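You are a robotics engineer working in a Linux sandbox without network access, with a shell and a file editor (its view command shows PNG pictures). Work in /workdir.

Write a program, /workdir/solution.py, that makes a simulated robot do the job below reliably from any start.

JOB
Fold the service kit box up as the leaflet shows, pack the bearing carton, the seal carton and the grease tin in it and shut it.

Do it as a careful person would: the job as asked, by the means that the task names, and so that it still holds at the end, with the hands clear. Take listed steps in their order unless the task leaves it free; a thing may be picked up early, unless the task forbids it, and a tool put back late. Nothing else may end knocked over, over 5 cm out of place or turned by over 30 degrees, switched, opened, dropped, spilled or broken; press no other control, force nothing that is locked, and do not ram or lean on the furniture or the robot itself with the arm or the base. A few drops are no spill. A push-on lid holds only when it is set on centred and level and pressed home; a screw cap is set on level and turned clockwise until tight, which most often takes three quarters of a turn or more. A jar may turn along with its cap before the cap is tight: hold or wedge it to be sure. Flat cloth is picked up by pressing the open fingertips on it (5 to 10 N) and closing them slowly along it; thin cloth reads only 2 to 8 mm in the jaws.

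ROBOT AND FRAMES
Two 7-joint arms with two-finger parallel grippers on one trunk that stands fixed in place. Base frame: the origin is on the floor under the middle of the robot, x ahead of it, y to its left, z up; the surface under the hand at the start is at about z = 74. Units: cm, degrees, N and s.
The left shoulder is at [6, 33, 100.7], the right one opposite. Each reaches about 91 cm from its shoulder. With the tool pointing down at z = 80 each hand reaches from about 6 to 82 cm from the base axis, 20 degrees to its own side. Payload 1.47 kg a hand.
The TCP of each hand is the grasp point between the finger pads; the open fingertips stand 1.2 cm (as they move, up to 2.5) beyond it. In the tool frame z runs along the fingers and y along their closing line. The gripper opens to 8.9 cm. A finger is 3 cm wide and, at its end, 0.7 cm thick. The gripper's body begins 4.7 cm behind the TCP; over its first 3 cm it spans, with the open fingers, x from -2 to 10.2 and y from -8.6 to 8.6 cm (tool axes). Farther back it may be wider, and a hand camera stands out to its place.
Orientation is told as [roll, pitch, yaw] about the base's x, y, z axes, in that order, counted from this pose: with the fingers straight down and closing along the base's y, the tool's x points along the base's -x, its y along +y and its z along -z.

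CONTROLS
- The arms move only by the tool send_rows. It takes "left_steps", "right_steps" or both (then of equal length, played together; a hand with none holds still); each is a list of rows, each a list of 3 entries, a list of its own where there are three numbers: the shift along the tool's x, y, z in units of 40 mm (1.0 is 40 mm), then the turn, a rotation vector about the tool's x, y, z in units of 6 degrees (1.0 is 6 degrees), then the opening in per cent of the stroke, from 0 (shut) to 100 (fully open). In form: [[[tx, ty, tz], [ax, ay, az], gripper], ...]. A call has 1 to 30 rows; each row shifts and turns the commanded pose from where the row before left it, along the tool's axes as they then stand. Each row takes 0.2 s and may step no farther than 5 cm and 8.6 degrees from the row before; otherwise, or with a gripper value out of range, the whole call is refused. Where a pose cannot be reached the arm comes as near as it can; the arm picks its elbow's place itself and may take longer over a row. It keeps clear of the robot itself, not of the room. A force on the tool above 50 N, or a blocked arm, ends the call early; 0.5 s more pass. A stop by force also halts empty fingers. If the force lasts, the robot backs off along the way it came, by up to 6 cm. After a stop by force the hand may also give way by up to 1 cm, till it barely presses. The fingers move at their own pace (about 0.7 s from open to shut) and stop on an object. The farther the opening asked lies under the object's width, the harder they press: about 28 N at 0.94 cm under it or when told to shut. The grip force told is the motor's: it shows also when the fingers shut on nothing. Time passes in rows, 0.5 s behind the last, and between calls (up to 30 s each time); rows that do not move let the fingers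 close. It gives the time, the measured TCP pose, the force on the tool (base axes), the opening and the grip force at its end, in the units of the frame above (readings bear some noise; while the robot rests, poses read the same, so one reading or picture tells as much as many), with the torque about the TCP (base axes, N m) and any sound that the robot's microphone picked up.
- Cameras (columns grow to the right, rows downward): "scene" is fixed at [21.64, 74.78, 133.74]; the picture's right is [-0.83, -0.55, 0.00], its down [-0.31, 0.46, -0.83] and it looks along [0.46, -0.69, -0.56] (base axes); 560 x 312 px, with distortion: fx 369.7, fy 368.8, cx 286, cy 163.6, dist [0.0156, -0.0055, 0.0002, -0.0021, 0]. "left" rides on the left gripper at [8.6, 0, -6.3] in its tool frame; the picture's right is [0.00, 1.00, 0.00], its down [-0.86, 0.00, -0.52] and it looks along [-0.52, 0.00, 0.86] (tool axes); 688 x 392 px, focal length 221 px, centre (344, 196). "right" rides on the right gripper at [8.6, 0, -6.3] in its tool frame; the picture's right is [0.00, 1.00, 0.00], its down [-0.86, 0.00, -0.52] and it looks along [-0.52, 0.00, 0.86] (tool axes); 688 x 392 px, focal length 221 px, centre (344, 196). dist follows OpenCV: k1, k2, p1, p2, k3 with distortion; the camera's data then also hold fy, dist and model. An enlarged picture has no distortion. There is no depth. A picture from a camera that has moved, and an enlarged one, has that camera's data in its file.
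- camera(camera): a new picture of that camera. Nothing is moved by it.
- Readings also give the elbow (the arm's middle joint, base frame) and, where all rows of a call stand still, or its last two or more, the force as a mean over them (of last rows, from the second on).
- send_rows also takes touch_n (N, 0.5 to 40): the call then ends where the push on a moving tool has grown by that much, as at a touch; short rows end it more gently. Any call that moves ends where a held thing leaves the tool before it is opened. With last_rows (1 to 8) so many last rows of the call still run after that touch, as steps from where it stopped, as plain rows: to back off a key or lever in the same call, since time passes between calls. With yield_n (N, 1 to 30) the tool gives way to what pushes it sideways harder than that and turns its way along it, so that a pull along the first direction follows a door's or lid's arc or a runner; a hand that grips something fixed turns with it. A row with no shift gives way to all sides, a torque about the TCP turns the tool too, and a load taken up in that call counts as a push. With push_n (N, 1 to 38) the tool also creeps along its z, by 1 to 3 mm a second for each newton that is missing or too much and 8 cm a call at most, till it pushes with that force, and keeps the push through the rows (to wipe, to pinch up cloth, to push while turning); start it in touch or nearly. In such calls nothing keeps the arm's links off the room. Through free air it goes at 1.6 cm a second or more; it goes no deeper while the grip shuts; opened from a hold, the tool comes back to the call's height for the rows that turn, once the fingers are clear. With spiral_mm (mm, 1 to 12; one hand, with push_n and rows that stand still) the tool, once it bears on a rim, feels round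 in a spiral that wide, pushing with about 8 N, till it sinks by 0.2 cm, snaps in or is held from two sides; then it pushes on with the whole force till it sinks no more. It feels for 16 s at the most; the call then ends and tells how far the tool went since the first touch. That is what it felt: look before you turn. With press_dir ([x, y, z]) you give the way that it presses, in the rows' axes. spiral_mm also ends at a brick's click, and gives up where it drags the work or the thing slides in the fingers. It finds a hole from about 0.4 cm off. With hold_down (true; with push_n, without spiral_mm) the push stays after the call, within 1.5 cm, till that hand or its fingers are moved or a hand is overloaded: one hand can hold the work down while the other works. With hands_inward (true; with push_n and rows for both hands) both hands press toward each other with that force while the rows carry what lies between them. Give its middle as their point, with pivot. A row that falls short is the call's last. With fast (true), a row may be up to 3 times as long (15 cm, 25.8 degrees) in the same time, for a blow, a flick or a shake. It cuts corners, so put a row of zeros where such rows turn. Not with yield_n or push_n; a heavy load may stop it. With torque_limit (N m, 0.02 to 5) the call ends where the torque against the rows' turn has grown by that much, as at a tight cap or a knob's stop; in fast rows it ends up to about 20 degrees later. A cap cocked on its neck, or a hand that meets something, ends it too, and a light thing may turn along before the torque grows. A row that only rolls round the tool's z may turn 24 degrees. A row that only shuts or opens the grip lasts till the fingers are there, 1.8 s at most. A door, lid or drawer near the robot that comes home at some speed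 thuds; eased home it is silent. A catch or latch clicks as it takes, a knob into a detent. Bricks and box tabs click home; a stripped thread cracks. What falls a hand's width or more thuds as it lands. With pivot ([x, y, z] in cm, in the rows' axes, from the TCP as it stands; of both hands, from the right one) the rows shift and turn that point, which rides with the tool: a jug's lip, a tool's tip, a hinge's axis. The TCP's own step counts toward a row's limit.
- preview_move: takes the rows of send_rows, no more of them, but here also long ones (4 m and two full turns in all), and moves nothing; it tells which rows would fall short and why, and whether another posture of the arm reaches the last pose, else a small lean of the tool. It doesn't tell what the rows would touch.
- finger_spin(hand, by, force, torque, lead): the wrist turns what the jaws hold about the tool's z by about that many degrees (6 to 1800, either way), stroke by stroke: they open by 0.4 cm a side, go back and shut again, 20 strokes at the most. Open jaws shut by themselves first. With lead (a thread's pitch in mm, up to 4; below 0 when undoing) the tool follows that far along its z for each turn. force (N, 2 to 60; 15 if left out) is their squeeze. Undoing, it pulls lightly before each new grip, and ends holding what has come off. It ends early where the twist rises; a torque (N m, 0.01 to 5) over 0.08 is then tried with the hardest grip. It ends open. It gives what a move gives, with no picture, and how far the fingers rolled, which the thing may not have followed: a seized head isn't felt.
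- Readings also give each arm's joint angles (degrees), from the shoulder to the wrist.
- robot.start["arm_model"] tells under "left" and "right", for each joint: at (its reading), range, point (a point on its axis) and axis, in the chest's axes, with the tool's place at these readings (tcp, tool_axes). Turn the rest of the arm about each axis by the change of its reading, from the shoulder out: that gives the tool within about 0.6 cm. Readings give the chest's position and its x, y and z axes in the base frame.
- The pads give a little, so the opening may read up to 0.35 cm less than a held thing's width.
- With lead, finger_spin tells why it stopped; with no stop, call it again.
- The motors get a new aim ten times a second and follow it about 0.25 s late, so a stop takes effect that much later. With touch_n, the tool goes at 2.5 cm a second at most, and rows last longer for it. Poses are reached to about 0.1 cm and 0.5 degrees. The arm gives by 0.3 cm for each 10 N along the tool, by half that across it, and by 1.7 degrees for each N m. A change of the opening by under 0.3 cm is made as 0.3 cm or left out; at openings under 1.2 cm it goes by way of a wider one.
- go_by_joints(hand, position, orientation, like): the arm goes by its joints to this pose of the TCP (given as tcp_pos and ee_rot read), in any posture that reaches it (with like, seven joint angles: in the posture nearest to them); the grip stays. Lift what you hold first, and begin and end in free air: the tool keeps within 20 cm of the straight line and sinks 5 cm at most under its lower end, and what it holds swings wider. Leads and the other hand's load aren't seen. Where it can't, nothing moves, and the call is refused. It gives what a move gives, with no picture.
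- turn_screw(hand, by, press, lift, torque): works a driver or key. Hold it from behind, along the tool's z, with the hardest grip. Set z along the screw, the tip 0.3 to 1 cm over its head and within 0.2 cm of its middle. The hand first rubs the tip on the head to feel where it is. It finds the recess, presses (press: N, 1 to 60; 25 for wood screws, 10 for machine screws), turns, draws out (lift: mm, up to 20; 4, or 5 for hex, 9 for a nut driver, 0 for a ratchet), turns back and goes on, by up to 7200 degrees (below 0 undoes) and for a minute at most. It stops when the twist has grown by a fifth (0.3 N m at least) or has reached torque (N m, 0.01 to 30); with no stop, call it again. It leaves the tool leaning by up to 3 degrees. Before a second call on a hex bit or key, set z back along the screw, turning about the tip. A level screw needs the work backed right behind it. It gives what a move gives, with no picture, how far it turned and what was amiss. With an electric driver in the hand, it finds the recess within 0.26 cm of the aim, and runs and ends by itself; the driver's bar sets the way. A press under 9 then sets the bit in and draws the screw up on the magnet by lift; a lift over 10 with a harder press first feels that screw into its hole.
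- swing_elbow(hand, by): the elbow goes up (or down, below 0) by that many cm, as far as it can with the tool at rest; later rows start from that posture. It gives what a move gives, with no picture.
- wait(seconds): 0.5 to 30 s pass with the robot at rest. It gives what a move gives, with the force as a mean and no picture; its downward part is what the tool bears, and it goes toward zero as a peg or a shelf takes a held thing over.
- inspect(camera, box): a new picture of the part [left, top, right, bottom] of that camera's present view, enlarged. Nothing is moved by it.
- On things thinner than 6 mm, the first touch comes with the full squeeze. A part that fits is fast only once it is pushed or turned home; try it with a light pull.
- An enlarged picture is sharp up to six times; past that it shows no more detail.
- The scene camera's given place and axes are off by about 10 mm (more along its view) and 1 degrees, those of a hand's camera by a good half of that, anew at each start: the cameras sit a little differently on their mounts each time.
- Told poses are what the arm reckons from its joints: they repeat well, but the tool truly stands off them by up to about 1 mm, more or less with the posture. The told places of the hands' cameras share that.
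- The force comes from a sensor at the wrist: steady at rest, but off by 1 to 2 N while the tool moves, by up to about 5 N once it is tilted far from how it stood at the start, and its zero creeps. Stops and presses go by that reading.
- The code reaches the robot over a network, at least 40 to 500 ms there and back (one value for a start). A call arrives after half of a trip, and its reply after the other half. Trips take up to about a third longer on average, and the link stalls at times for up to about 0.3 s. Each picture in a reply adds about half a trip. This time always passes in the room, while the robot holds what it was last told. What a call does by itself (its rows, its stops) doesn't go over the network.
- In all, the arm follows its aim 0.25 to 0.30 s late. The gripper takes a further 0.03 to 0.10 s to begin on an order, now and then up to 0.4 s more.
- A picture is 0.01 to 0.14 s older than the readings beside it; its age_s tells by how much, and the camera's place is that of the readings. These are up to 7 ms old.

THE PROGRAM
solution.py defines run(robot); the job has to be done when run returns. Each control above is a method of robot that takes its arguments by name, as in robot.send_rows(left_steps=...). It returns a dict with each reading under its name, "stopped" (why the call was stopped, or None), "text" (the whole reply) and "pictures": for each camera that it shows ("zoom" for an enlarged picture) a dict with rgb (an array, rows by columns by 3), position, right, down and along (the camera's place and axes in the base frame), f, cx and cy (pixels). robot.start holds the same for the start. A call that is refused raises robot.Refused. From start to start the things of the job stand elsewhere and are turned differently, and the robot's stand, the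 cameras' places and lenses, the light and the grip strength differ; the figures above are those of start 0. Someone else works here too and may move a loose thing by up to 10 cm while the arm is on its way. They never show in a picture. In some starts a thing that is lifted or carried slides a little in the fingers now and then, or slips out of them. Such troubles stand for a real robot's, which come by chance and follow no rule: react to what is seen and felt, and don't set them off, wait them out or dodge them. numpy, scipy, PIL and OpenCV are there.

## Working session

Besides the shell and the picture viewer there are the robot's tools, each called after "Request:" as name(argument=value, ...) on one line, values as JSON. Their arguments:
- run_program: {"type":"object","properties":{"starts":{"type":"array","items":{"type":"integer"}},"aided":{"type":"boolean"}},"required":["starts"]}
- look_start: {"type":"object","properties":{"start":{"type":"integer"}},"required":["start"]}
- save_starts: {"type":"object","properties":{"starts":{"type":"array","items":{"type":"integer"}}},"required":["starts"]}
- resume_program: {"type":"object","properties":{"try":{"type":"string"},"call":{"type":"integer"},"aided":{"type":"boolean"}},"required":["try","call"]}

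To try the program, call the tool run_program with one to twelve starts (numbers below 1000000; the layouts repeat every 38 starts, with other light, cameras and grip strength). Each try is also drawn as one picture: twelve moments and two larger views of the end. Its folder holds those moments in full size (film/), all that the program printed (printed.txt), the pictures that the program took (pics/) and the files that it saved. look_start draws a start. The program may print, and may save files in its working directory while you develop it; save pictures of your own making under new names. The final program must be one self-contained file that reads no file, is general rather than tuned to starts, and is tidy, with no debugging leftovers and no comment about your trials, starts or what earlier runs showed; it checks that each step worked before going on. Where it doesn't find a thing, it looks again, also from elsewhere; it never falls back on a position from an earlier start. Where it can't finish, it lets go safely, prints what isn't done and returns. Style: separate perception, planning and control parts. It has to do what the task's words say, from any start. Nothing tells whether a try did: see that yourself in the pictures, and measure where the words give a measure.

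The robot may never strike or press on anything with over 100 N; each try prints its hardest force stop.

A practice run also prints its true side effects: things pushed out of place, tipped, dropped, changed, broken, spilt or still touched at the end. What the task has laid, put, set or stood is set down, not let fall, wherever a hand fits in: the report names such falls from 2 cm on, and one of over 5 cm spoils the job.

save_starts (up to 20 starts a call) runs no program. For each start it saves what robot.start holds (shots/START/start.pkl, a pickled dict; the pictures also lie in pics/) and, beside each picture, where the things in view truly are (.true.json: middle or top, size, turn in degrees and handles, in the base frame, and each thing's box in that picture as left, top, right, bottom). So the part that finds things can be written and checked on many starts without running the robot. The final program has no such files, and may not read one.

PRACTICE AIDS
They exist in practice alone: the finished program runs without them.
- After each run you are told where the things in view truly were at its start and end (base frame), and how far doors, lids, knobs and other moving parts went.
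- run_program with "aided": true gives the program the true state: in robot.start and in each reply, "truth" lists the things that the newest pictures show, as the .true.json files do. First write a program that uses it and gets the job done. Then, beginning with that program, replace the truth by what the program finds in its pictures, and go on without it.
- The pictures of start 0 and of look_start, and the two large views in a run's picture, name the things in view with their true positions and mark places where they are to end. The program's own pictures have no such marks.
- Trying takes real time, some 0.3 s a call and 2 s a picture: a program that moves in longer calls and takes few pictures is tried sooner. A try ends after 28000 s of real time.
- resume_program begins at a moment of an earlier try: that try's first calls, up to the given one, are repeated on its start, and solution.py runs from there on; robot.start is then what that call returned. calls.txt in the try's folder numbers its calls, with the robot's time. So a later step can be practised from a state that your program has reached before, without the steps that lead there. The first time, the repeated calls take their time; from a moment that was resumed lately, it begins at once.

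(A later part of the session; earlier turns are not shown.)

```bash
cd /workdir && sed -n 900,1400p solution.py
```

```text
    local[:, 1] = np.abs(local[:, 1])
    parts = (((-1.5, opening / 2, -1), (1.5, opening / 2 + 1, 2.5)), ((-1.6, 0, -4.7), (1.6, opening / 2 + 3.2, -1)),
             ((-2, -1, -9), (10.2, 8.6, -4.7)), ((-5, -1, -25), (5, 5, -9)))
    return min(outside(local, part).min(initial=9) for part in parts)


def stretches(arm, poses):
    return np.array([np.linalg.norm(arm.model.reach(*pose)) for pose in poses])


def strain(arm, poses):
    """How near an arm comes to the ends of its joints in these poses."""
    stretch, postures = stretches(arm, poses), []
    for i in sorted({0, 1, stretch.argmin(), stretch.argmax(), len(poses) // 2, len(poses) - 2}):
        postures.append(arm.model.posture(*poses[i]))
        if postures[-1] is None:
            return np.inf
    elbow, wrist, roll = np.array(postures)[:, [3, 5, 6]].T
    return (max(np.abs(roll).max() - 140, 0) / 10 + 20 * (np.ptp(roll) > 220) + max(15 - wrist.min(), 0) / 10
            + max(elbow.max() - 166, 0) / 5 + max(40 - elbow.min(), 0) / 4)


def plan_transfer(arms, bench, box, thing, others, goal, goal_yaw):
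    """Choose the hand and the way of taking a thing to a goal; goal_yaw lines its sides up there."""
    obstacles, options = bench.obstacles(box, others), []
    yaws = np.arange(0, 360, 30) if thing.kind.round else thing.yaw + np.arange(0, 360, 90)
    leans = (0, 10, -10, 18, -20) + (-30, -40, -50) * int(thing.foot[0] > 68)
    grips = [(thing.yaw, 20), (thing.yaw + 180, -20)] if thing.on_edge else product(yaws, leans)
    grips = [(yaw, lean) for yaw, lean in grips if abs(wrap(yaw)) < 140]
    for (cost, way), (yaw, lean) in product(bench.carry_ways(box, thing.foot, goal), grips):
        for swing in (0,) if goal_yaw is None else (goal_yaw - yaw) % 90 - vec(0, 90):
            carry = Carry(thing, yaw, yaw + swing, lean, way, goal)
            poses = carry.poses(thing.foot)
            awkward = abs(lean) / 60 + (abs(wrap(yaw)) + abs(wrap(yaw + swing)) + 2 * abs(swing)) / 600
            for arm in arms:
                stretch, crossing = stretches(arm, poses).max(), max(-arm.side * thing.foot[1] - 5, 0)
                if stretch < 72.5 and (crowding := carry.crowding(poses, obstacles)) < 5:
                    options.append((cost + awkward + crowding + max(stretch - 69, 0) / 2 + crossing / 5, arm, carry, poses))
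    best, least = None, 15
    for cost, arm, carry, poses in sorted(options, key=lambda option: option[0])[:60]:
        if cost < least and (total := cost + strain(arm, poses)) < least:
            best, least = (arm, carry), total
    if not best:
        raise Trouble(f"the {thing.kind.name} is out of reach")
    return best


# ======================================================================
# Control: the arms
# ======================================================================

class Rig:
    """The robot with its latest readings and its two arms."""

    def __init__(self, robot):
        self.robot = robot
        self.reading = dict(robot.start)
        self.clicks = 0
        self.arms = {hand: Arm(self, hand) for hand in HANDS}

    def call(self, control, **arguments):
        reply = getattr(self.robot, control)(**arguments)
        self.reading.update(reply)
        self.clicks += sum(line.count("click") for line in re.findall(r"heard:.*", reply["text"]))
        for hand, arm in self.arms.items():
            if f"({hand} hand)" in (reply["stopped"] or "") and hand + "_steps" not in arguments:
                arm.aim = arm.pose
        return reply

    def together(self, ways):
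        """Play one way of equal length for each arm; gives why it stopped early, or None."""
        for first in range(0, len(next(iter(ways.values()))), 30):
            parts = {arm: way[first:first + 30] for arm, way in ways.items()}
            stopped = self.call("send_rows", **{arm.hand + "_steps": arm.rows(part) for arm, part in parts.items()})["stopped"]
            for arm, part in parts.items():
                arm.aim = arm.pose if stopped else tuple(part[-1][:2])
            if stopped:
                return stopped
        return None


class Arm:
    """One arm. It keeps the pose last asked for, since rows count from there."""

    def __init__(self, rig, hand):
        self.rig, self.hand = rig, hand
        start = rig.reading
        self.side = 1.0 if hand == "left" else -1.0
        self.model = Kinematics(start["arm_model"][hand], np.array(start["chest position"]), start["chest axes"])
        self.aim = self.pose
        self.opening = min(self.width, STROKE)
        self.way_out = []
        self.duty = None

    def read(self, name):
        return np.array(self.rig.reading[f"{self.hand}_{name}"], float)

    @property
    def pose(self):
        return self.read("tcp_pos"), Rotation.from_euler("xyz", self.read("ee_rot"), degrees=True).as_matrix() @ TOOL_DOWN

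    @property
    def force(self):
        return self.read("contact_force")

    @property
    def width(self):
        return float(self.read("width"))

    @property
    def tip(self):
        position, axes = self.pose
        return position + axes[:, 2] * tip_length(self.width)

    def over(self, pose):
        return np.linalg.norm((pose[0] - self.aim[0])[:2]) < 2.5

    def rows(self, way):
        (p, a), opening, rows = self.aim, self.opening, []
        for q, b, *rest in way:
            opening = rest[0] if rest else opening
            rows.append([(a.T @ (q - p) / 4).tolist(), (np.degrees(rotvec(a.T @ b)) / 6).tolist(),
                         float(np.clip(100 * opening / STROKE, 0, 100))])
            p, a = q, b
        return rows

    def follow(self, way, heed_grip=False, **options):
        """Play a list of (position, axes[, opening]); gives why it stopped early, or None.

        Card that leaves the fingers ends the way only with heed_grip."""
        way = [pose for start, end in zip([self.aim] + way, way) for pose in between(start, end, 4.5, 8.4)]
        while way:
            part, way = way[:30], way[30:]
            rows = self.rows(part)
            reply = self.rig.call("send_rows", **{self.hand + "_steps": rows}, **options)
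            stopped = reply["stopped"]
            if not stopped:
                self.aim, self.opening = tuple(part[-1][:2]), rows[-1][2] * STROKE / 100
                if "short by" in reply["text"] and np.linalg.norm(self.pose[0] - self.aim[0]) > 1.5:
                    self.aim = self.pose
                    return "out of reach"
                continue
            found = re.search(r"in row (\d+)", stopped)
            row = min(int(found.group(1)), len(part)) - 1 if found else len(part) - 1
            self.opening = rows[row][2] * STROKE / 100
            before, after = (self.aim if row == 0 else part[row - 1]), part[row]
            line = after[0] - before[0]
            if "row's line" in stopped and line @ line > 1e-8:
                share = (self.pose[0] - before[0]) @ line / (line @ line)
                spin = rotvec(before[1].T @ after[1]) * np.clip(share, 0, 1)
                self.aim = before[0] + line * share, before[1] @ spun(spin)
            else:
                self.aim = self.pose
            if heed_grip or "left the tool" not in stopped:
                return stopped
            rest = part[row + 1:] or part[-1:]
            way = between(self.aim, rest[0], 4.5, 8.4) + rest[1:] + way
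        return None

    def sweep(self, way, **options):
        """Play a way that has to run to its end."""
        stopped = self.follow(way, **options)
        if stopped:
            raise Trouble(f"the {self.hand} hand was stopped: {stopped}")

    def line(self, pose, rows=1, step=3.0):
        return between(self.aim, pose, step, rows=rows)

    def shift(self, by, rows=1, step=3.0, **options):
        return self.follow(self.line((self.aim[0] + by, self.aim[1]), rows, step), **options)

    def rise(self, z, opening=None):
        """Go straight up to this height, if below it."""
        opening = self.opening if opening is None else opening
        if self.aim[0][2] < z - 0.5 or abs(opening - self.opening) > 0.3:
            self.follow(self.line((vec(*self.aim[0][:2], max(z, self.aim[0][2])), self.aim[1], opening), 2))

    def travel(self, position, axes, work=None):
        """Go through free air to a pose, in the plain posture that suits the place of the work there."""
        postures = (self.model.posture(place, axes) for place in (work, position) if place is not None)
        posture = next((posture for posture in postures if posture is not None), None)
        if posture is None:
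            raise Trouble(f"the {self.hand} hand cannot reach {np.round(position, 1)}")
        angles = Rotation.from_matrix(axes @ TOOL_DOWN).as_euler("xyz", degrees=True)
        try:
            self.rig.call("go_by_joints", hand=self.hand, position=position.tolist(),
                          orientation=angles.tolist(), like=posture.tolist())
        except self.rig.robot.Refused:
            self.follow(self.line((position, axes)))
        if np.linalg.norm(self.pose[0] - position) > 0.6:
            self.aim = self.pose
            raise Trouble(f"the {self.hand} hand did not get to {np.round(position, 1)}")
        self.aim = position, axes

    def loaded(self, pose, force, point):
        """What to ask for so that the tool stands at a pose while a force bears on a point of it."""
        shift, spin = self.model.give(self.read("joint angles"), force, np.cross(point - pose[0], force) / 100)
        return (pose[0] - shift, spun(-spin) @ pose[1]) + tuple(pose[2:])

    def touch(self, by, newtons=3.0, step=0.3):
        """Move until something is felt; tells whether it was."""
        return self.shift(by, step=step, touch_n=newtons) is not None

    def press_down(self, newtons, point):
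        """From a touch, press straight down and keep the force while the other hand works."""
        pose = self.pose
        goal = self.loaded(pose, newtons * UP, point)
        self.way_out = between(goal, pose, rows=4) + [raised(pose, z) for z in (0.3, 0.6)]
        self.follow(self.line(goal, 4))
        way = unit(goal[0] - pose[0])
        self.rig.call("send_rows", **{self.hand + "_steps": self.rows([self.aim] * 2)},
                      push_n=-newtons * way[2], hold_down=True, press_dir=(self.aim[1].T @ way).tolist())

    def let_go(self, rise=9.0):
        """Undo a press or a pinch the way it was put on, so that nothing is dragged, and rise."""
        way, self.way_out, self.duty = self.way_out, [], None
        if way:
            if self.follow(way + between(way[-1], raised(way[-1], rise), rows=4)):
                self.shift(UP * rise, 4)
            self.aim = self.pose


# ======================================================================
# Control: what the hands do to the box and the things
# ======================================================================

HOVER = TABLE + 12.0
SLIP = vec(0.1, 0.1, 1.5)
LEAST_CARD = 0.1


class Hands:
    """Both hands and their cameras. One hand works from the box's front end, the other from its lid end."""

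    def __init__(self, robot):
        self.rig, self.eyes = Rig(robot), Eyes(robot)
        self.arms = list(self.rig.arms.values())
        self.front = self.back = self.bench = None

    @property
    def box(self):
        return self.eyes.box

    def other(self, arm):
        return self.front if arm is self.back else self.back

    # ------------------------------------------------------------------ looking

    def survey(self):
        """Find the blank, the things and the free table, from several places."""
        eyes = self.eyes
        pictures = list(eyes.pictures)
        for trial in range(3):
            if not eyes.find_blank(pictures):
                pictures = self.view_table(46 + 6 * trial, 22, (-1, 0))
                eyes.find_blank(pictures)
            self.back, self.front = self.arms[::self.box.lid_side]
            for height, turned in ((28, False), (18, True)):
                for arm, v in ((self.front, -12), (self.back, 26)):
                    x, y, z = self.box.point(-5, v, height)
                    arm.travel(vec(np.clip(x, 36, 60), arm.side * max(arm.side * y, 8), z),
                               tool_axes(-UP, vec(0, arm.side, 0) if turned else vec(1, 0, 0)))
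                pictures += eyes.take()
            if eyes.find_blank(pictures):
                break
            pictures = list(eyes.pictures)
        else:
            raise Trouble("the blank was not found")
        pictures += self.view_table(44, 36, (-1, 0))
        eyes.map_table(pictures)
        self.bench = Bench(eyes.clear, eyes.edge)

    def view_table(self, x, y, camera):
        """Pictures from high above both ends of the table."""
        for arm in self.arms:
            arm.let_go()
            arm.rise(TABLE + 28, STROKE)
            arm.travel(vec(x, arm.side * y, TABLE + 28), tool_axes(-UP, vec(camera[0], arm.side * camera[1], 0)))
        return self.eyes.take()

    def look(self, *scans, shapes=({},)):
        """See with the free hands where the box lies now; if that fails, look again from above its ends."""
        free = [arm for arm in self.arms if not arm.way_out]
        for height in (None, 20, 28):
            for arm in free if height else ():
                self.park(arm, height)
            self.eyes.take([arm.hand for arm in free])
            if self.eyes.follow_box(scans, shapes):
                return
        raise Trouble("the box does not look as it should")

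    def find(self, kind):
        """Where a thing lies now. If the newest pictures do not show it, look from elsewhere."""
        found = find_thing(kind, self.eyes.pictures)
        for view in ((44, 36, (-1, 0)), (46, 16, (0, 1)), (58, 30, (1, 0)), (58, 20, (-1, 0))):
            found = found or find_thing(kind, self.view_table(*view))
        if not found:
            raise Trouble(f"the {kind.name} was not found")
        self.eyes.things[kind.name] = found
        return found

    # ------------------------------------------------------------------ getting there

    def park(self, arm, height=20):
        """Wait beyond the hand's own end of the box, looking at it."""
        e = 1 if arm is self.back else -1
        spot = vec(np.clip(self.box.origin[0], 38, 56), arm.side * max(24, arm.side * self.box.point(0, 6 + 26 * e)[1]), TABLE + height)
        arm.let_go()
        if np.linalg.norm(arm.aim[0] - spot) > 3 or arm.aim[1][1, 0] * arm.side < 0.95:
            arm.rise(HOVER + 2, STROKE)
            arm.travel(spot, tool_axes(-UP, vec(0, arm.side, 0)))

    def step_back(self, arm, v, height=15):
        """Draw a hand back over the middle line of the box, without turning it."""
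        arm.let_go(6)
        lifted = vec(*arm.aim[0][:2], max(arm.aim[0][2], TABLE + 10))
        arm.follow([(lifted, arm.aim[1])] + between((lifted, arm.aim[1]), (self.box.point(0, v, height), arm.aim[1], 0.0)))

    def approach(self, arm, pose_at, height=HOVER):
        """Bring a hand over a pose at the box. Unless the box is held, look once more: it may have moved."""
        arm.let_go()
        for looks_left in (2, 1, 0):
            position, axes, opening = pose_at(self.box)
            arm.rise(height, opening)
            arm.travel(vec(*position[:2], max(position[2] + 5, height)), axes, position)
            if looks_left and not self.other(arm).way_out:
                self.look()
            if arm.over(pose_at(self.box)):
                break
        return pose_at(self.box)

    def hold(self, arm, spot, lean, newtons, camera=None):
        """Pin the card down at a spot with the shut fingertips."""
        if arm.duty == spot and arm.force[2] > newtons / 2:
            return
        self.park(self.other(arm))
        pose = self.approach(arm, lambda box: pressing(box, spot, lean, camera or (0, np.sign(lean[1]))))
        arm.sweep(arm.line(raised(pose, 0.7), 5))
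        arm.touch(-UP * 1.6)
        arm.press_down(newtons, self.box.point(*spot))
        arm.duty = spot
        self.look()

    def pinch(self, arm, pose_at, upright_at=None):
        """Take a wall between the fingers. pose_at(box, opening) gives the pose."""
        pose = self.approach(arm, lambda box: pose_at(box, 4.0), TABLE + 10)
        arm.sweep(arm.line(raised(pose, 3.5), 3) + between(raised(pose, 3.5), pose, rows=4))
        arm.way_out = [(upright_at or pose_at)(self.box, opening) for opening in (0.0, 0.0, 0.0, 1.0, 2.5, 4.0, 4.0)]
        arm.follow(arm.line(pose_at(self.box, 0.0), 6))
        if not LEAST_CARD < arm.width < 1.5:
            raise Trouble("the wall is not between the fingers")

    # ------------------------------------------------------------------ moving the blank

    def drag(self, goal):
        """Slide the box over the table under the fingertips of both hands."""
        u = np.clip(self.bench.edge + 4 - min(self.box.point(0, v)[0] for v in (-3, 20)), -5, 0)
        grips = {self.front: ((u, -3, CARD), (0, -0.25), (0, -1)), self.back: ((u, 20, CARD), (0, 0.25), (0, 1))}
        for looks_left in (1, 0):
            for arm in sorted(grips, key=lambda arm: arm.side * (arm.aim[0][1] - self.box.point(*grips[arm][0])[1])):
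                position, axes, _ = pressing(self.box, *grips[arm])
                arm.rise(HOVER, 0.0)
                arm.travel(vec(*position[:2], HOVER), axes, position)
            if looks_left:
                self.look()
            if all(arm.over(pressing(self.box, *grip)) for arm, grip in grips.items()):
                break
        box = self.box
        for arm, grip in grips.items():
            arm.sweep(arm.line(raised(pressing(box, *grip), 0.7), 4))
            arm.touch(-UP * 1.6)
        pressed = {arm: arm.loaded(arm.pose, 9 * UP, box.point(*grip[0])) for arm, grip in grips.items()}
        boxes = [box] * 2 + [box.at(place) for place in self.bench.slide(box, goal + np.clip(goal - box.place, -SLIP, SLIP))]

        def riding(pose, to):
            rotation = to.axes @ box.axes.T
            return (to.origin + rotation @ (pose[0] - box.origin), rotation @ pose[1]) + tuple(pose[2:])

        stopped = self.rig.together({arm: [riding(pressed[arm], to) for to in boxes] for arm in grips})
        for arm in grips:
            arm.way_out = [raised(arm.aim, 0.5), raised(arm.aim, 1.0)]
            arm.let_go(12)
        if not stopped:
            self.eyes.box = box.at(goal)
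        self.look()

    # ------------------------------------------------------------------ breaking a crease

    def heave(self, arm, push=9.0, end=45.0, tilt=4.0, opening=5.0, dip=0.08):
        """With the far side pinned, lever the whole blank up by its near edge, held by friction."""
        def crease_at(box):
            return Crease(box.point(SIDE_U, 0), box.direction(1, 0), box.direction(0, -1), 2 * SIDE_U + WALL)

        def finger(q):
            return crease.grip(q, -tilt, opening, -opening / 2)

        def arc(angle, give):
            along, across = vec(cos(angle), -sin(angle)), vec(sin(angle), cos(angle))
            q = crease.on(angle, length, CARD / 2 - corner - 0.01) + give * along - (0, dip * (angle == 0))
            return arm.loaded(finger(q), -crease.direction(push * along + 1.2 * min(1, angle / 12) * across), crease.point(q))

        def pushing(angle):
            return (unloaded - arm.force) @ crease.direction((cos(angle), -sin(angle)))

        crease, corner = crease_at(self.box), TIP_THICKNESS * sin(tilt)
        length = crease.length
        self.approach(arm, lambda box: finger((-length - 0.5, 0)))
        arm.sweep(arm.line(finger((-length - 0.5, corner + 1)), 4))
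        unloaded = arm.force
        arm.sweep(arm.line(finger((-length - 0.5, corner - 0.1)), 4))
        crease.origin[2] = arm.tip[2] - arm.width / 2 * sin(tilt) - corner
        for s in np.arange(-0.3, 1.0, 0.2):
            arm.sweep(arm.line(finger((s - length, corner - dip)), 2))
            if pushing(0) > 3:
                break
        crease.origin += crease.inward * (crease.section(arm.tip)[0] - arm.width / 2 * cos(tilt) + length)
        give = 0.0
        for _ in range(4):
            arm.sweep(arm.line(arc(0, give), 4))
            if abs(push - pushing(0)) < 1:
                break
            give += np.clip((push - pushing(0)) * 0.05, -0.3, 0.3)
        angles = np.r_[0, 1.5, 4, 7, 10, 13, 16, 20, np.arange(25, end, 5), end]
        for start, stop in zip(angles, angles[1:]):
            arm.sweep([arc(angle, give) for angle in np.linspace(start, stop, 7)[1:]])
            if pushing(stop) < 0.3:
                arm.shift(-crease.inward * 2.5 + UP * 2, 3)
                return
            give += np.clip((push - pushing(stop)) * 0.04, -0.15, 0.15)
        way = [arc(angle, give * angle / end) for angle in np.linspace(end, 8, 24)[1:]]
        arm.follow(way + between(way[-1], (way[-1][0] - crease.inward * 2.5, way[-1][1]), rows=6))

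    def tip_over(self, arm, name, degrees, lift=0.0):
        """With a panel pinned by the other hand, turn the pinched box about that panel's crease."""
        panel, start = PANELS[name], arm.aim
        centre, axis = self.box.point(*panel.hinge), np.cross(UP, self.box.direction(*panel.outward))

        def arc(first, last):
            return [raised(swung(start, centre, axis, angle), lift * sin(angle))
                    for angle in np.linspace(first, last, int(abs(last - first) / 2.2) + 2)[1:]]

        arm.follow(arc(0, degrees))
        reached = np.degrees(np.linalg.norm(rotvec(start[1].T @ arm.aim[1])))
        self.other(arm).let_go()
        if arm.width > LEAST_CARD:
            arm.follow(arc(reached, 0), heed_grip=True)
        if arm.width <= LEAST_CARD:
            arm.way_out = [arm.aim]
        arm.let_go(7)

    # ------------------------------------------------------------------ folding

    def lift(self, arm, name, newtons, tilt=15.0, opening=7.0):
        """Raise a panel whose edge already stands off the table upright, on a slanted fingertip."""
        crease = crease_of(self.box, name)
        length, face = crease.length, vec(-sin(tilt), cos(tilt))
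        rest = max(self.box.angles[name], np.degrees(0.6 / length))

        def finger(q):
            return crease.grip(q, -tilt, opening, -opening / 2)

        depth = min(1.0, (crease.on(rest, length)[1] - TIP_THICKNESS * sin(tilt) - 0.05) / cos(tilt))
        start = crease.on(rest, length) - face * depth - (0.7, 0)
        self.approach(arm, lambda box: finger(start))
        way = arm.line(finger(start + (0, 1.5)), 4) + between(finger(start + (0, 1.5)), finger(start), rows=3)
        for angle in np.r_[rest, rest, np.arange(rest + 3, 90, 4), 90]:
            late = np.clip((angle - 45) / (45 - tilt), 0, 1)
            slope = (tilt + 14) * (1 - late) + (90 - angle) * late
            force = newtons * min(1, (angle - rest + 1) / 12) / sin(slope + angle) * (1 + 0.15 * late)
            q = (crease.on(angle, length) - face * (depth * (1 - late) + 0.8 * late) if angle < 90 - tilt
                 else crease.on(angle, length - 0.8))
            way.append(arm.loaded(finger(q), -force * crease.direction((cos(slope), sin(slope))), crease.point(q)))
        arm.follow(way)
        arm.shift(-crease.inward * 3 + UP * 1.5, 3)

    def overbend(self, arm, name, peak, newtons=0.0, seconds=0.0):
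        """Fold a raised panel inward past upright, and if asked press it flat for a while."""
        crease, rest = crease_of(self.box, name), min(self.box.angles[name], 85)
        top = crease.length - 0.6
        start = crease.prod(crease.on(rest, top) - (1.0, 0))
        self.approach(arm, lambda box: start, TABLE + 8)
        way = [crease.prod(crease.on(angle, np.interp(angle, (110, 150), (top, top - 0.2))))
               for angle in np.r_[np.arange(rest, peak, 8), peak]]
        arm.sweep(arm.line(start, 4) + way)
        for _ in range(8):
            felt = arm.force[2]
            if not newtons or felt > newtons - 2:
                break
            there = vec(*way[-1][0][:2], arm.pose[0][2] - 0.25 * (felt < 12)), way[-1][1]
            arm.follow(arm.line(arm.loaded(there, min(newtons, felt + 14) * UP, arm.tip), 4))
        if seconds:
            self.rig.call("wait", seconds=seconds)
        arm.follow(arm.line(way[-1], 3) + way[::-1] + [start, raised(start, 3)])

    def fold_ear(self, arm, k, e, peak, start=-55, back_to=60):
        """Sweep an ear inward from outside while the other hand has its side."""
        first = self.approach(arm, lambda box: behind_ear(box, k, e, start, 1.2), TABLE + 10)
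        arm.sweep(arm.line(raised(first, 3), 3) + between(raised(first, 3), first, rows=4))
        arm.follow([behind_ear(self.box, k, e, angle) for angle in np.r_[np.arange(start, peak, 8), peak]])
        last = behind_ear(self.box, k, e, back_to)
        arm.follow([behind_ear(self.box, k, e, angle) for angle in np.arange(peak, back_to, -10)]
```

```bash
cd /workdir && sed -n 1400,1910p solution.py
```

```text
        arm.follow([behind_ear(self.box, k, e, angle) for angle in np.arange(peak, back_to, -10)]
                   + [raised(last, z) for z in (0, 1, 2, 3, 4)])

    def hook_front(self, arm, degrees):
        """Push the front wall upright and bend its upper part over the ears."""
        crease, rest = crease_of(self.box, "front wall"), self.box.angles["front wall"]
        start = crease.prod(crease.on(rest, 7.3) - (1.2, 0))
        self.approach(arm, lambda box: start)
        way = [crease.prod(crease.on(angle, 7.3)) for angle in np.r_[np.arange(rest, 90, 8), 90]]
        for angle in np.r_[np.arange(8, degrees, 8), degrees]:
            q = vec(0, WALL) + crease.on(90 + angle, 3.6)
            way.append(arm.loaded(crease.prod(q), -5 * crease.direction((cos(angle), -sin(angle))), crease.point(q)))
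        arm.follow(arm.line(start, 4) + way)
        arm.follow(way[-2::-2] + [start, raised(start, 3)])

    def roll_front(self, arm):
        """Hold the front wall up with one finger and roll the inner wall down inside with the other."""
        crease, angles = crease_of(self.box, "front wall"), self.box.angles
        rest, bent = angles["front wall"], np.clip(angles["wall top"] + angles["inner wall"] - 10, 25, 80)

        def wide(tilt):
            return 8.6 * vec(cos(tilt), sin(tilt))

        def inner(total):
            top = min(90, bent + 10 + (total - bent - 10) * 0.7)
            return vec(0, WALL) + WALL_TOP * vec(sin(top), cos(top)) + crease.on(90 + total, np.interp(total, (110, 135), (2.4, 2.7)))

        outer = crease.on(rest, 3.2) - (1.0, 0)
        start = crease.span(outer, outer + wide(58))
        back = (start[0] - 7 * start[1][:, 2],) + start[1:]
        self.approach(arm, lambda box: back)
        raising = [crease.span(crease.on(angle, 3.2), crease.on(angle, 3.2) + wide(tilt))
                   for angle, tilt in np.linspace((rest, 58), (91, 68), 9)]
        outer = crease.on(91, 3.2)
        stages = [arm.line(back, 4) + between(back, start, rows=6) + raising,
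                  [crease.span(outer, point) for point in np.linspace(outer + wide(68), inner(bent), 14)],
                  [crease.span((-0.15, min(np.interp(total, (bent, 90, 130), (3.3, 2.0, 1.6)), inner(total)[1])), inner(total))
                   for total in np.arange(bent, 136, 5)]]
        for s, z in ((2.55, 1.6), (2.45, 1.0), (2.4, 0.4), (2.2, 0.4)):
            stages.append(between(stages[-1][-1], crease.span((-0.1, z), (s, z)), rows=3))
        stopped = any(arm.follow(stage) for stage in stages)
        low = crease.section(arm.tip)[1]
        for s, lift in ((2.0, 0.15), (1.6, 0.35), (1.2, 0.45), (0.8, 0.45), (0.3, 0.45)):
            stopped = stopped or arm.follow(arm.line(crease.span((-0.1, low + lift), (s, low + lift)), 3))
        arm.follow([arm.aim + (arm.opening + 1,)] * 3 if stopped else
                   [crease.span((outer, low + 0.1), (s, low + 0.1)) for outer, s in ((-0.3, 1.3),) * 3 + ((-1.5, 2.5),) * 3])
        arm.shift(-6 * arm.aim[1][:, 2])
        if stopped:
            raise Trouble("the front wall jammed")

    def spread(self, arm, name):
        """Ease a side outward from inside: one that leans in keeps the rolled wall from sinking."""
        crease = crease_of(self.box, name)
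        start, end = crease.grip((2.0, 3.0)), crease.grip((0.8, 3.0))
        self.approach(arm, lambda box: start)
        arm.sweep(arm.line(start, 4) + between(start, end, rows=4) + [end] + between(end, start, rows=4) + [raised(start, 4)])

    def seat_front(self, arm):
        """Press on the rolled wall till its tabs are in their slots; gives the height of its top."""
        crease = crease_of(self.box, "front wall")
        arm.sweep(arm.line(self.approach(arm, lambda box: crease.grip((0.6, 4.8))), 4))
        for z in np.arange(4.2, 2.6, -0.2):
            arm.follow(arm.line(crease.grip((0.6, z)), 2))
            if arm.force[2] > 27:
                break
        height = arm.tip[2] - TABLE
        arm.shift(UP * 6, 4)
        return height

    # ------------------------------------------------------------------ moving the things

    def hover_over(self, thing, goal_at, goal_yaw=None, back=0.0):
        """Plan how to take a thing and bring the hand over it, back cm away from its camera; gives hand and plan."""
        others = [other for name, other in self.eyes.things.items() if name != thing.kind.name]
        arm, carry = plan_transfer(self.arms, self.bench, self.box, thing, others, goal_at(thing, others), goal_yaw)
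        if arm.side * self.other(arm).aim[0][1] > -20:
            self.park(self.other(arm))
        position, axes = carry.pose(thing.foot)
        arm.rise(HOVER + 5, STROKE)
        arm.travel(position + UP * CARRY_HOVER - back * axes[:, 0], axes, position)
        return arm, carry

    def reach_for(self, kind, goal_at, goal_yaw):
        """Bring a hand over a thing and see that it still lies there; gives the hand and its plan."""
        thing, still = self.find(kind), False
        for _ in range(4):
            arm, carry = self.hover_over(thing, goal_at, goal_yaw)
            seen = find_thing(kind, self.eyes.take([arm.hand]))
            if still and not seen:
                return arm, carry
            before, thing = thing, self.find(kind)
            still = np.linalg.norm((thing.foot - before.foot)[:2]) < 1.5
            if still and seen:
                carry.yaw += 0 if kind.round else wrap(thing.yaw - carry.yaw, 90)
                carry.thing = thing
                return arm, carry
        raise Trouble(f"the {kind.name} keeps moving")

    def reach_on_edge(self, kind, arm):
        """Look straight down on a thing that was let go by a wall. If it stands on its edge, plan to lay it aside."""
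        near = arm.tip
        if self.box.angles["far side"] < 45 or abs(outside(self.box.local(near), WALLS)) > 6:
            return None
        for back in (8.6, 8.6, 0.0):
            thing = find_on_edge(kind, self.eyes.pictures[0], self.box, near)
            if not thing or find_thing(kind, self.eyes.pictures):
                return None
            arm, carry = self.hover_over(clear_of_walls(self.box, thing),
                                         lambda thing, others: self.bench.free_spot(thing, others, [self.box]), None, back)
            if back:
                self.eyes.take([arm.hand])
        return arm, carry

    def carry_over(self, arm, carry):
        """Carry a thing low over the table to its goal and set it down there; tells whether it was held all the way."""
        def held():
            return -0.45 < arm.width - carry.width < 0.15

        foot = carry.thing.foot
        foot = vec(*foot[:2], TABLE + CARD * (outside(self.box.local(foot), BLANK) < -2))
        if np.linalg.norm(foot - carry.goal) < 0.8:
            return True
        grab = carry.pose(foot)
        arm.sweep(arm.line(raised(grab, 4) + (carry.width + 2,), 4))
        if not arm.follow(arm.line(raised(grab, 0.1), 10), touch_n=6.0):
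            arm.follow([grab + (carry.width - 0.6,)] * 5)
        if held():
            way = [raised(grab, z) for z in np.linspace(0.3, carry.way[0][2] - foot[2], 4)] + carry.route()
            arm.follow(way + way[-1:] + between(way[-1], carry.landing(), rows=4), heed_grip=True)
        arrived = held()
        if arrived:
            arm.touch(-UP * (arm.tip[2] - TABLE - TIP_HALF_WIDTH * abs(arm.aim[1][2, 0]) - 0.05), 2.5, 0.2)
        arm.follow([arm.aim + (max(arm.width, carry.width) + 0.9,)] * 4)
        arm.shift(UP * CARRY_HOVER, 5)
        self.eyes.take([arm.hand])
        return arrived

    def transfer(self, kind, goal_at, goal_yaw=None):
        """Move a thing to the place that goal_at(thing, others) gives, and see where it has got to."""
        plan = self.reach_for(kind, goal_at, goal_yaw)
        for _ in range(4):
            if plan:
                plan = not self.carry_over(*plan) and self.reach_on_edge(kind, plan[0])
        self.find(kind)

    # ------------------------------------------------------------------ shutting

    def shut_lid(self):
        """Bring the lid over, tuck its flap in behind the front wall and press it down."""
        front, back = self.front, self.back
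        self.park(back)
        rim = 0, -8.3, 4.1
        pose = self.approach(front, lambda box: tips_at(box.point(*rim), leaning(box, (0, -0.3), (0, -1)), 0.0, -0.9))
        front.sweep(front.line(raised(pose, 0.7), 4))
        front.touch(-UP * 1.5)
        front.press_down(22, self.box.point(*rim))
        box = self.box
        wall, lid = box.angles["back wall"], max(box.angles["lid"], 0)

        def on_lid(angle):
            return behind_lid(box, 91, angle, 5, 25)

        def flap_pusher(v):
            return tips_at(box.point(0, v, 4.4), leaning(box, (0, 0), (0, -1)), 0.0, -TIP_HALF_WIDTH)

        def flap_is_in():
            return back.tip[2] - TABLE < 5.2

        first = behind_lid(box, wall, lid, 14, 55, 1.5)
        out = (first[0] - 5 * first[1][:, 2] + box.direction(0, 3),) + first[1:]
        back.rise(HOVER, 0.0)
        back.travel(*raised(out, 5)[:2])
        way = back.line(out) + between(out, first)
        way += [behind_lid(box, angle, lid, np.interp(angle, (40, 90), (14, 10)), 55) for angle in np.linspace(wall, 90, 20)]
        way += between(way[-1], behind_lid(box, 90, lid, 5, 55), rows=6)
        way += [behind_lid(box, 93, angle - 3, 5, np.interp(angle, (0, 60), (55, 25))) for angle in np.linspace(lid, 60, 20)]
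        back.sweep(way)
        back.way_out = [raised(on_lid(60), 3)]
        front.let_go(0.1)
        front.shift(box.direction(0, -3.5))
        front.sweep(front.line(flap_pusher(-10.5)))
        back.sweep([on_lid(angle) for angle in np.linspace(60, 75, 6)])
        front.sweep(front.line(flap_pusher(-7.0), 14))
        front.way_out = [raised(flap_pusher(-10), 1)]
        for v in (-7.0, -6.7, -6.4, -6.1):
            back.sweep([on_lid(77)] * 3)
            front.sweep(front.line(flap_pusher(v), 3))
            for angle in range(79, 112, 4):
                back.sweep([on_lid(angle)] * 3)
                if flap_is_in() or back.force[2] > 19:
                    break
            if not flap_is_in():
                front.sweep(front.line(flap_pusher(v - 0.7), 7))
            if flap_is_in():
                break
        else:
            raise Trouble("the flap does not go in")
        front.let_go(5)
        for angle in range(90, 112, 4):
            back.follow([on_lid(angle)] * 3)
            if back.force[2] > 12:
                break
        back.way_out = []
        back.shift(UP * 1.5, 6)

    def press_lid_home(self):
        """Press on the lid over its flap; gives the height at which it stands there."""
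        arm = self.back
        self.step_back(self.front, -30, 18)
        pose = pressing(self.box, (0, -5, 6.5), (0, 0.3), (0, -1))
        arm.sweep(arm.line(pose, 5))
        arm.touch(-UP * 3.6, 8.0)
        height = arm.tip[2] - TABLE - TIP_HALF_WIDTH * abs(pose[1][2, 0])
        arm.shift(UP * 1.5, 4)
        return height


# ======================================================================
# The job: its steps, each checked and tried again
# ======================================================================

EFFORTS = (125, 0, 0), (138, 0, 0), (150, 0, 0), (150, 14, 3), (150, 28, 12), (150, 38, 28)
FRONT_SHAPES = [dict(zip(("front wall", "wall top", "inner wall"), angles))
                for angles in ((42, 0, 0), (36, 38, 0), (49, 45, 0), (50, 55, 20), (52, 57, 50), (52, 60, 80), (89, 80, 99))]
LID_SHAPES = [dict(zip(("back wall", "lid", "flap"), angles)) for angles in ((20, 0, 45), (42, 35, 55), (88, 92, 87))]


class Job(Hands):
    """Folding the box in the leaflet's order, packing it and shutting it."""

    def __init__(self, robot):
        super().__init__(robot)
        self.kept = 0.5
        self.locked = False

    def steps(self):
        return [("find the blank", self.survey),
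                ("fold the sides up", self.fold_sides),
                ("fold the ears in", self.fold_ears),
                ("roll the front wall over and lock it", self.fold_front),
                ("fold the wings and the flap", self.fold_lid_parts),
                ("fold the back wall", self.fold_back),
                ("pack the cartons and the tin", self.pack),
                ("shut the lid", self.shut)]

    def angle(self, name):
        return self.box.angles[name]

    def until(self, done, action, tries, what, scans=(), shapes=({},)):
        """Repeat an action until its result is seen; after trouble, free the hands and look anew."""
        for trial in range(tries):
            if done():
                return
            try:
                action(trial)
            except Trouble as trouble:
                print(f"{what}: {trouble}")
                self.stand_back()
                self.look(*scans, shapes=shapes)
        if not done():
            raise Trouble(f"{what} did not work")

    def stand_back(self):
        for arm in sorted(self.arms, key=lambda arm: bool(arm.duty)):
            arm.let_go()
            arm.rise(HOVER + 2)
        for arm in self.arms:
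            self.park(arm)

    def square_up(self, slack=(2.0, 2.5, 6.0)):
        """Have the box at the work place, with none of the things in the way."""
        def goal():
            return self.bench.work_place(self.box.lid_side)

        def boxes():
            return [self.box] + [self.box.at(place) for place in self.bench.slide(self.box, goal())]

        def in_the_way():
            swept = boxes()
            return [thing.kind for thing in self.eyes.things.values() if self.bench.in_the_way(thing.foot, swept)]

        def tidy(_):
            if in_the_way():
                self.transfer(in_the_way()[0], lambda thing, others: self.bench.free_spot(thing, others, boxes()))
                self.stand_back()
                self.look()
            else:
                self.stand_back()
                self.drag(goal())

        for kind in KINDS:
            if kind.name not in self.eyes.things:
                self.find(kind)
        self.until(lambda: (np.abs(self.box.place - goal()) < slack).all() and not in_the_way(), tidy, 12, "making room")

    # ------------------------------------------------------------------ the panels

    def break_crease(self, name):
        """New creases are too stiff to be lifted: pin the panel and turn the rest of the box about it."""
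        front, back = self.front, self.back
        k = -1 if "near" in name else 1
        if name == "far side":
            self.hold(back, (11, 1.5, CARD), (0, 0.35), 30)
            self.heave(front)
            self.step_back(front, -16)
            back.let_go()
        elif name == "near side":
            self.hold(back, (-11, 1.5, CARD), (0, 0.35), 30)
            self.pinch(front, lambda box, opening: astride_side(box, 1, -4, -20, opening))
            self.tip_over(front, name, 36)
        elif name == "front wall":
            self.hold(front, (2, -10, CARD), (0, -0.6), 30)
            self.pinch(back, lambda box, opening: astride_side(box, -1, 3, 30, opening))
            self.tip_over(back, name, 48)
        elif name == "back wall":
            self.hold(back, (-1, 10.2, CARD), (0, 0.8), 24, (1, 0))
            self.pinch(front, lambda box, opening: astride_side(box, -1, -4, -35, opening))
            self.tip_over(front, name, 60)
        elif name == "flap":
            self.hold(back, (0, 29, CARD), (0, 0.35), 24, (1, 0))
            self.pinch(front, lambda box, opening: astride_side(box, -1, 0, -20, opening))
            self.tip_over(front, name, 43)
        else:
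            self.hold(back, (10.5 * k, 20, CARD), (0.12 * k, 0.3), 24)
            self.pinch(front, lambda box, opening: astride_front(box, -k, opening))
            self.tip_over(front, name, 37, 0.6)
        self.stand_back()
        self.look((name, -2, 42))

    def hold_for(self, name):
        """Hold the box down with the hand that does not work on this panel; gives the one that does."""
        if "wing" in name or name == "flap":
            self.hold(self.front, (0, 15.5, CARD), (0, -0.45), 30)
            return self.back
        self.hold(self.back, (0, 4, CARD), (0, 0.4), 30)
        return self.front

    def look_after(self, arm, *scans):
        self.step_back(arm, -11 if arm is self.front else 32)
        self.look(*scans)

    def raise_panel(self, name):
        """Bring a panel from flat to the slant at which it rests once it has been upright."""
        def advance(trial):
            if self.angle(name) < (7 if trial < 3 else 12):
                self.break_crease(name)
                return
            arm = self.hold_for(name)
            self.lift(arm, name, (2 if name == "front wall" else 4.5) + 0.7 * trial)
            self.look_after(arm, (name, 2, 74))

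        self.until(lambda: self.angle(name) > 30, advance, 8, f"raising the {name}", [(name, -2, 130)])

    def stand_up(self, name):
        """Overbend a panel, harder each time, till it rests upright."""
        self.raise_panel(name)
        if self.angle(name) < 70:
            self.kept = self.angle(name) / 90
        first = int(np.interp(self.kept, (0.5, 0.53, 0.58, 0.63, 0.68), (4.5, 3.5, 2.5, 1.5, 0.5))) - ("wing" in name)
        efforts = list(EFFORTS[max(first, 0):])
        ears = [(ear, -56, 8) for ear, panel in PANELS.items() if panel.parent == name]

        def bend(_):
            arm = self.hold_for(name)
            self.overbend(arm, name, *efforts[0])
            efforts.pop(0)
            self.look_after(arm, (name, 34, 102), *ears)

        self.until(lambda: self.angle(name) > 88 or not efforts, bend, len(efforts) + 2, f"folding the {name}", [(name, -2, 130)])
        if self.angle(name) < 78:
            raise Trouble(f"the {name} does not stay up")

    def fold_sides(self):
        self.square_up((0.7 if self.bench.edge > 37 else 1.2, 2.0, 3.0))
        for name in ("far side", "near side"):
            self.stand_up(name)

    def fold_ears(self):
        self.stand_back()
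        self.look()
        self.square_up()
        for k, e in product(SIDES, ENDS):
            self.tuck_ear(k, e, f"{SIDES[k]} {ENDS[e]} ear")

    def tuck_ear(self, k, e, name):
        """Fold an ear in. One that only points inward after three sweeps is left for its wall to push home."""
        sweeps = []

        def sweep(trial):
            self.turn_ear(k, e, name, trial)
            sweeps.append(trial)

        self.until(lambda: self.angle(name) > (64 if len(sweeps) < 3 else 24), sweep, 5, f"folding the {name}",
                   [(f"{SIDES[k]} side", 58, 118)])

    def turn_ear(self, k, e, name, trial):
        arm = self.back if e > 0 else self.front
        holder = self.other(arm)
        self.pinch(holder, lambda box, opening: astride_side(box, k, -2.5 * e, -22 * e, opening, EAR_LEAN),
                   lambda box, opening: astride_side(box, k, -2.5 * e, -22 * e, opening, -1))
        self.eyes.expect({f"{SIDES[k]} side": 90 - EAR_LEAN})
        self.fold_ear(arm, k, e, min(82 / max(self.kept, 0.52) + 6 * trial, 168))
        for hand in (arm, holder):
            self.step_back(hand, 17 if hand is self.back else -17, 13)
        self.eyes.expect({name: 85})
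        self.look((f"{SIDES[k]} side", 70, 118))
        self.eyes.measure_ear(name)

    def fold_front(self):
        self.stand_back()
        self.look()
        self.square_up()
        self.raise_panel("front wall")
        self.until(lambda: self.locked, self.roll_and_lock, 8, "locking the front wall", shapes=FRONT_SHAPES)
        self.eyes.expect({name: 90 for name in PANELS if re.search("side|front|top|inner", name)}, fixed=True)

    def roll_and_lock(self, trial):
        def hooked():
            return self.angle("wall top") + self.angle("inner wall") > 26

        def standing():
            return self.angle("front wall") > 66

        self.square_up((4, 8, 15))
        arm = self.hold_for("front wall")
        if not standing() and (trial % 3 == 2 or not hooked()):
            self.hook_front(arm, 105 + 4 * trial)
            self.look_after(arm, ("wall top", 0, 80), ("front wall", 22, 62))
        if not standing():
            self.roll_front(self.hold_for("front wall"))
            self.eyes.expect({"wall top": 80, "inner wall": 98})
            self.look_after(arm, ("front wall", 30, 94))
        if standing():
            if trial > 1 and not self.rig.clicks:
                self.spread(arm, "far side")
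                self.spread(arm, "near side")
            height = self.seat_front(arm)
            self.eyes.expect({"wall top": 90, "inner wall": 89})
            self.look_after(arm, ("front wall", 30, 94))
            self.locked = standing() and 3.6 < height < 4.2 and (self.rig.clicks > 0 or trial > 5)
        if not self.locked:
            raise Trouble("it is not locked yet")

    def fold_lid_parts(self):
        self.stand_back()
        self.look()
        self.square_up()
        for name in ("near wing", "far wing", "flap"):
            self.until(lambda: self.angle(name) > 7, lambda _: self.break_crease(name), 3, f"breaking the {name}",
                       [(name, -2, 42)])
        for name in ("near wing", "far wing"):
            self.stand_up(name)
        self.raise_panel("flap")

    def fold_back(self):
        self.stand_back()
        self.look()
        self.square_up()
        self.until(lambda: self.angle("back wall") > 12, lambda _: self.break_crease("back wall"), 3, "breaking the back wall",
                   [("back wall", -2, 42)])
        self.seat_front(self.front)
        self.stand_back()

    # ------------------------------------------------------------------ packing and shutting

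    def packed(self, kind):
        thing = self.eyes.things[kind.name]
        return (outside(self.box.local(thing.corners()), ((-7.6, -6.9), (7.6, 7.7))) < 0).all()

    def pack(self):
        def put_in(_):
            kind = next(kind for kind in KINDS if not self.packed(kind))
            self.transfer(kind, lambda thing, others: self.box.point(*SLOTS[kind.name], CARD), self.box.place[2])
            self.stand_back()
            self.step_back(self.front, -6, 20)
            self.look()
            for kind in KINDS:
                self.find(kind)

        self.until(lambda: all(map(self.packed, KINDS)), put_in, 9, "packing")

    def shut(self):
        heights = [99.0]

        def close(_):
            self.shut_lid()
            heights.append(self.press_lid_home())
            self.eyes.expect({"back wall": 90, "lid": 92, "flap": 87})
            self.stand_back()
            self.look(("lid", 0, 96), ("back wall", 30, 94))

        self.until(lambda: heights[-1] < 4.4 and self.angle("back wall") + self.angle("lid") > 165,
                   close, 4, "shutting the lid", [("back wall", -2, 94), ("lid", -2, 96)], LID_SHAPES)


def run(robot):
    job = Job(robot)
    steps = job.steps()
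    try:
        while steps:
            steps[0][1]()
            steps.pop(0)
        print("The box is folded, packed and shut.")
    except (Trouble, robot.Refused) as trouble:
        print(f"Stopped: {trouble}. Not done: {'; '.join(name for name, _ in steps)}.")
        for arm in job.arms:
            arm.let_go()
            arm.rise(HOVER + 2)
```

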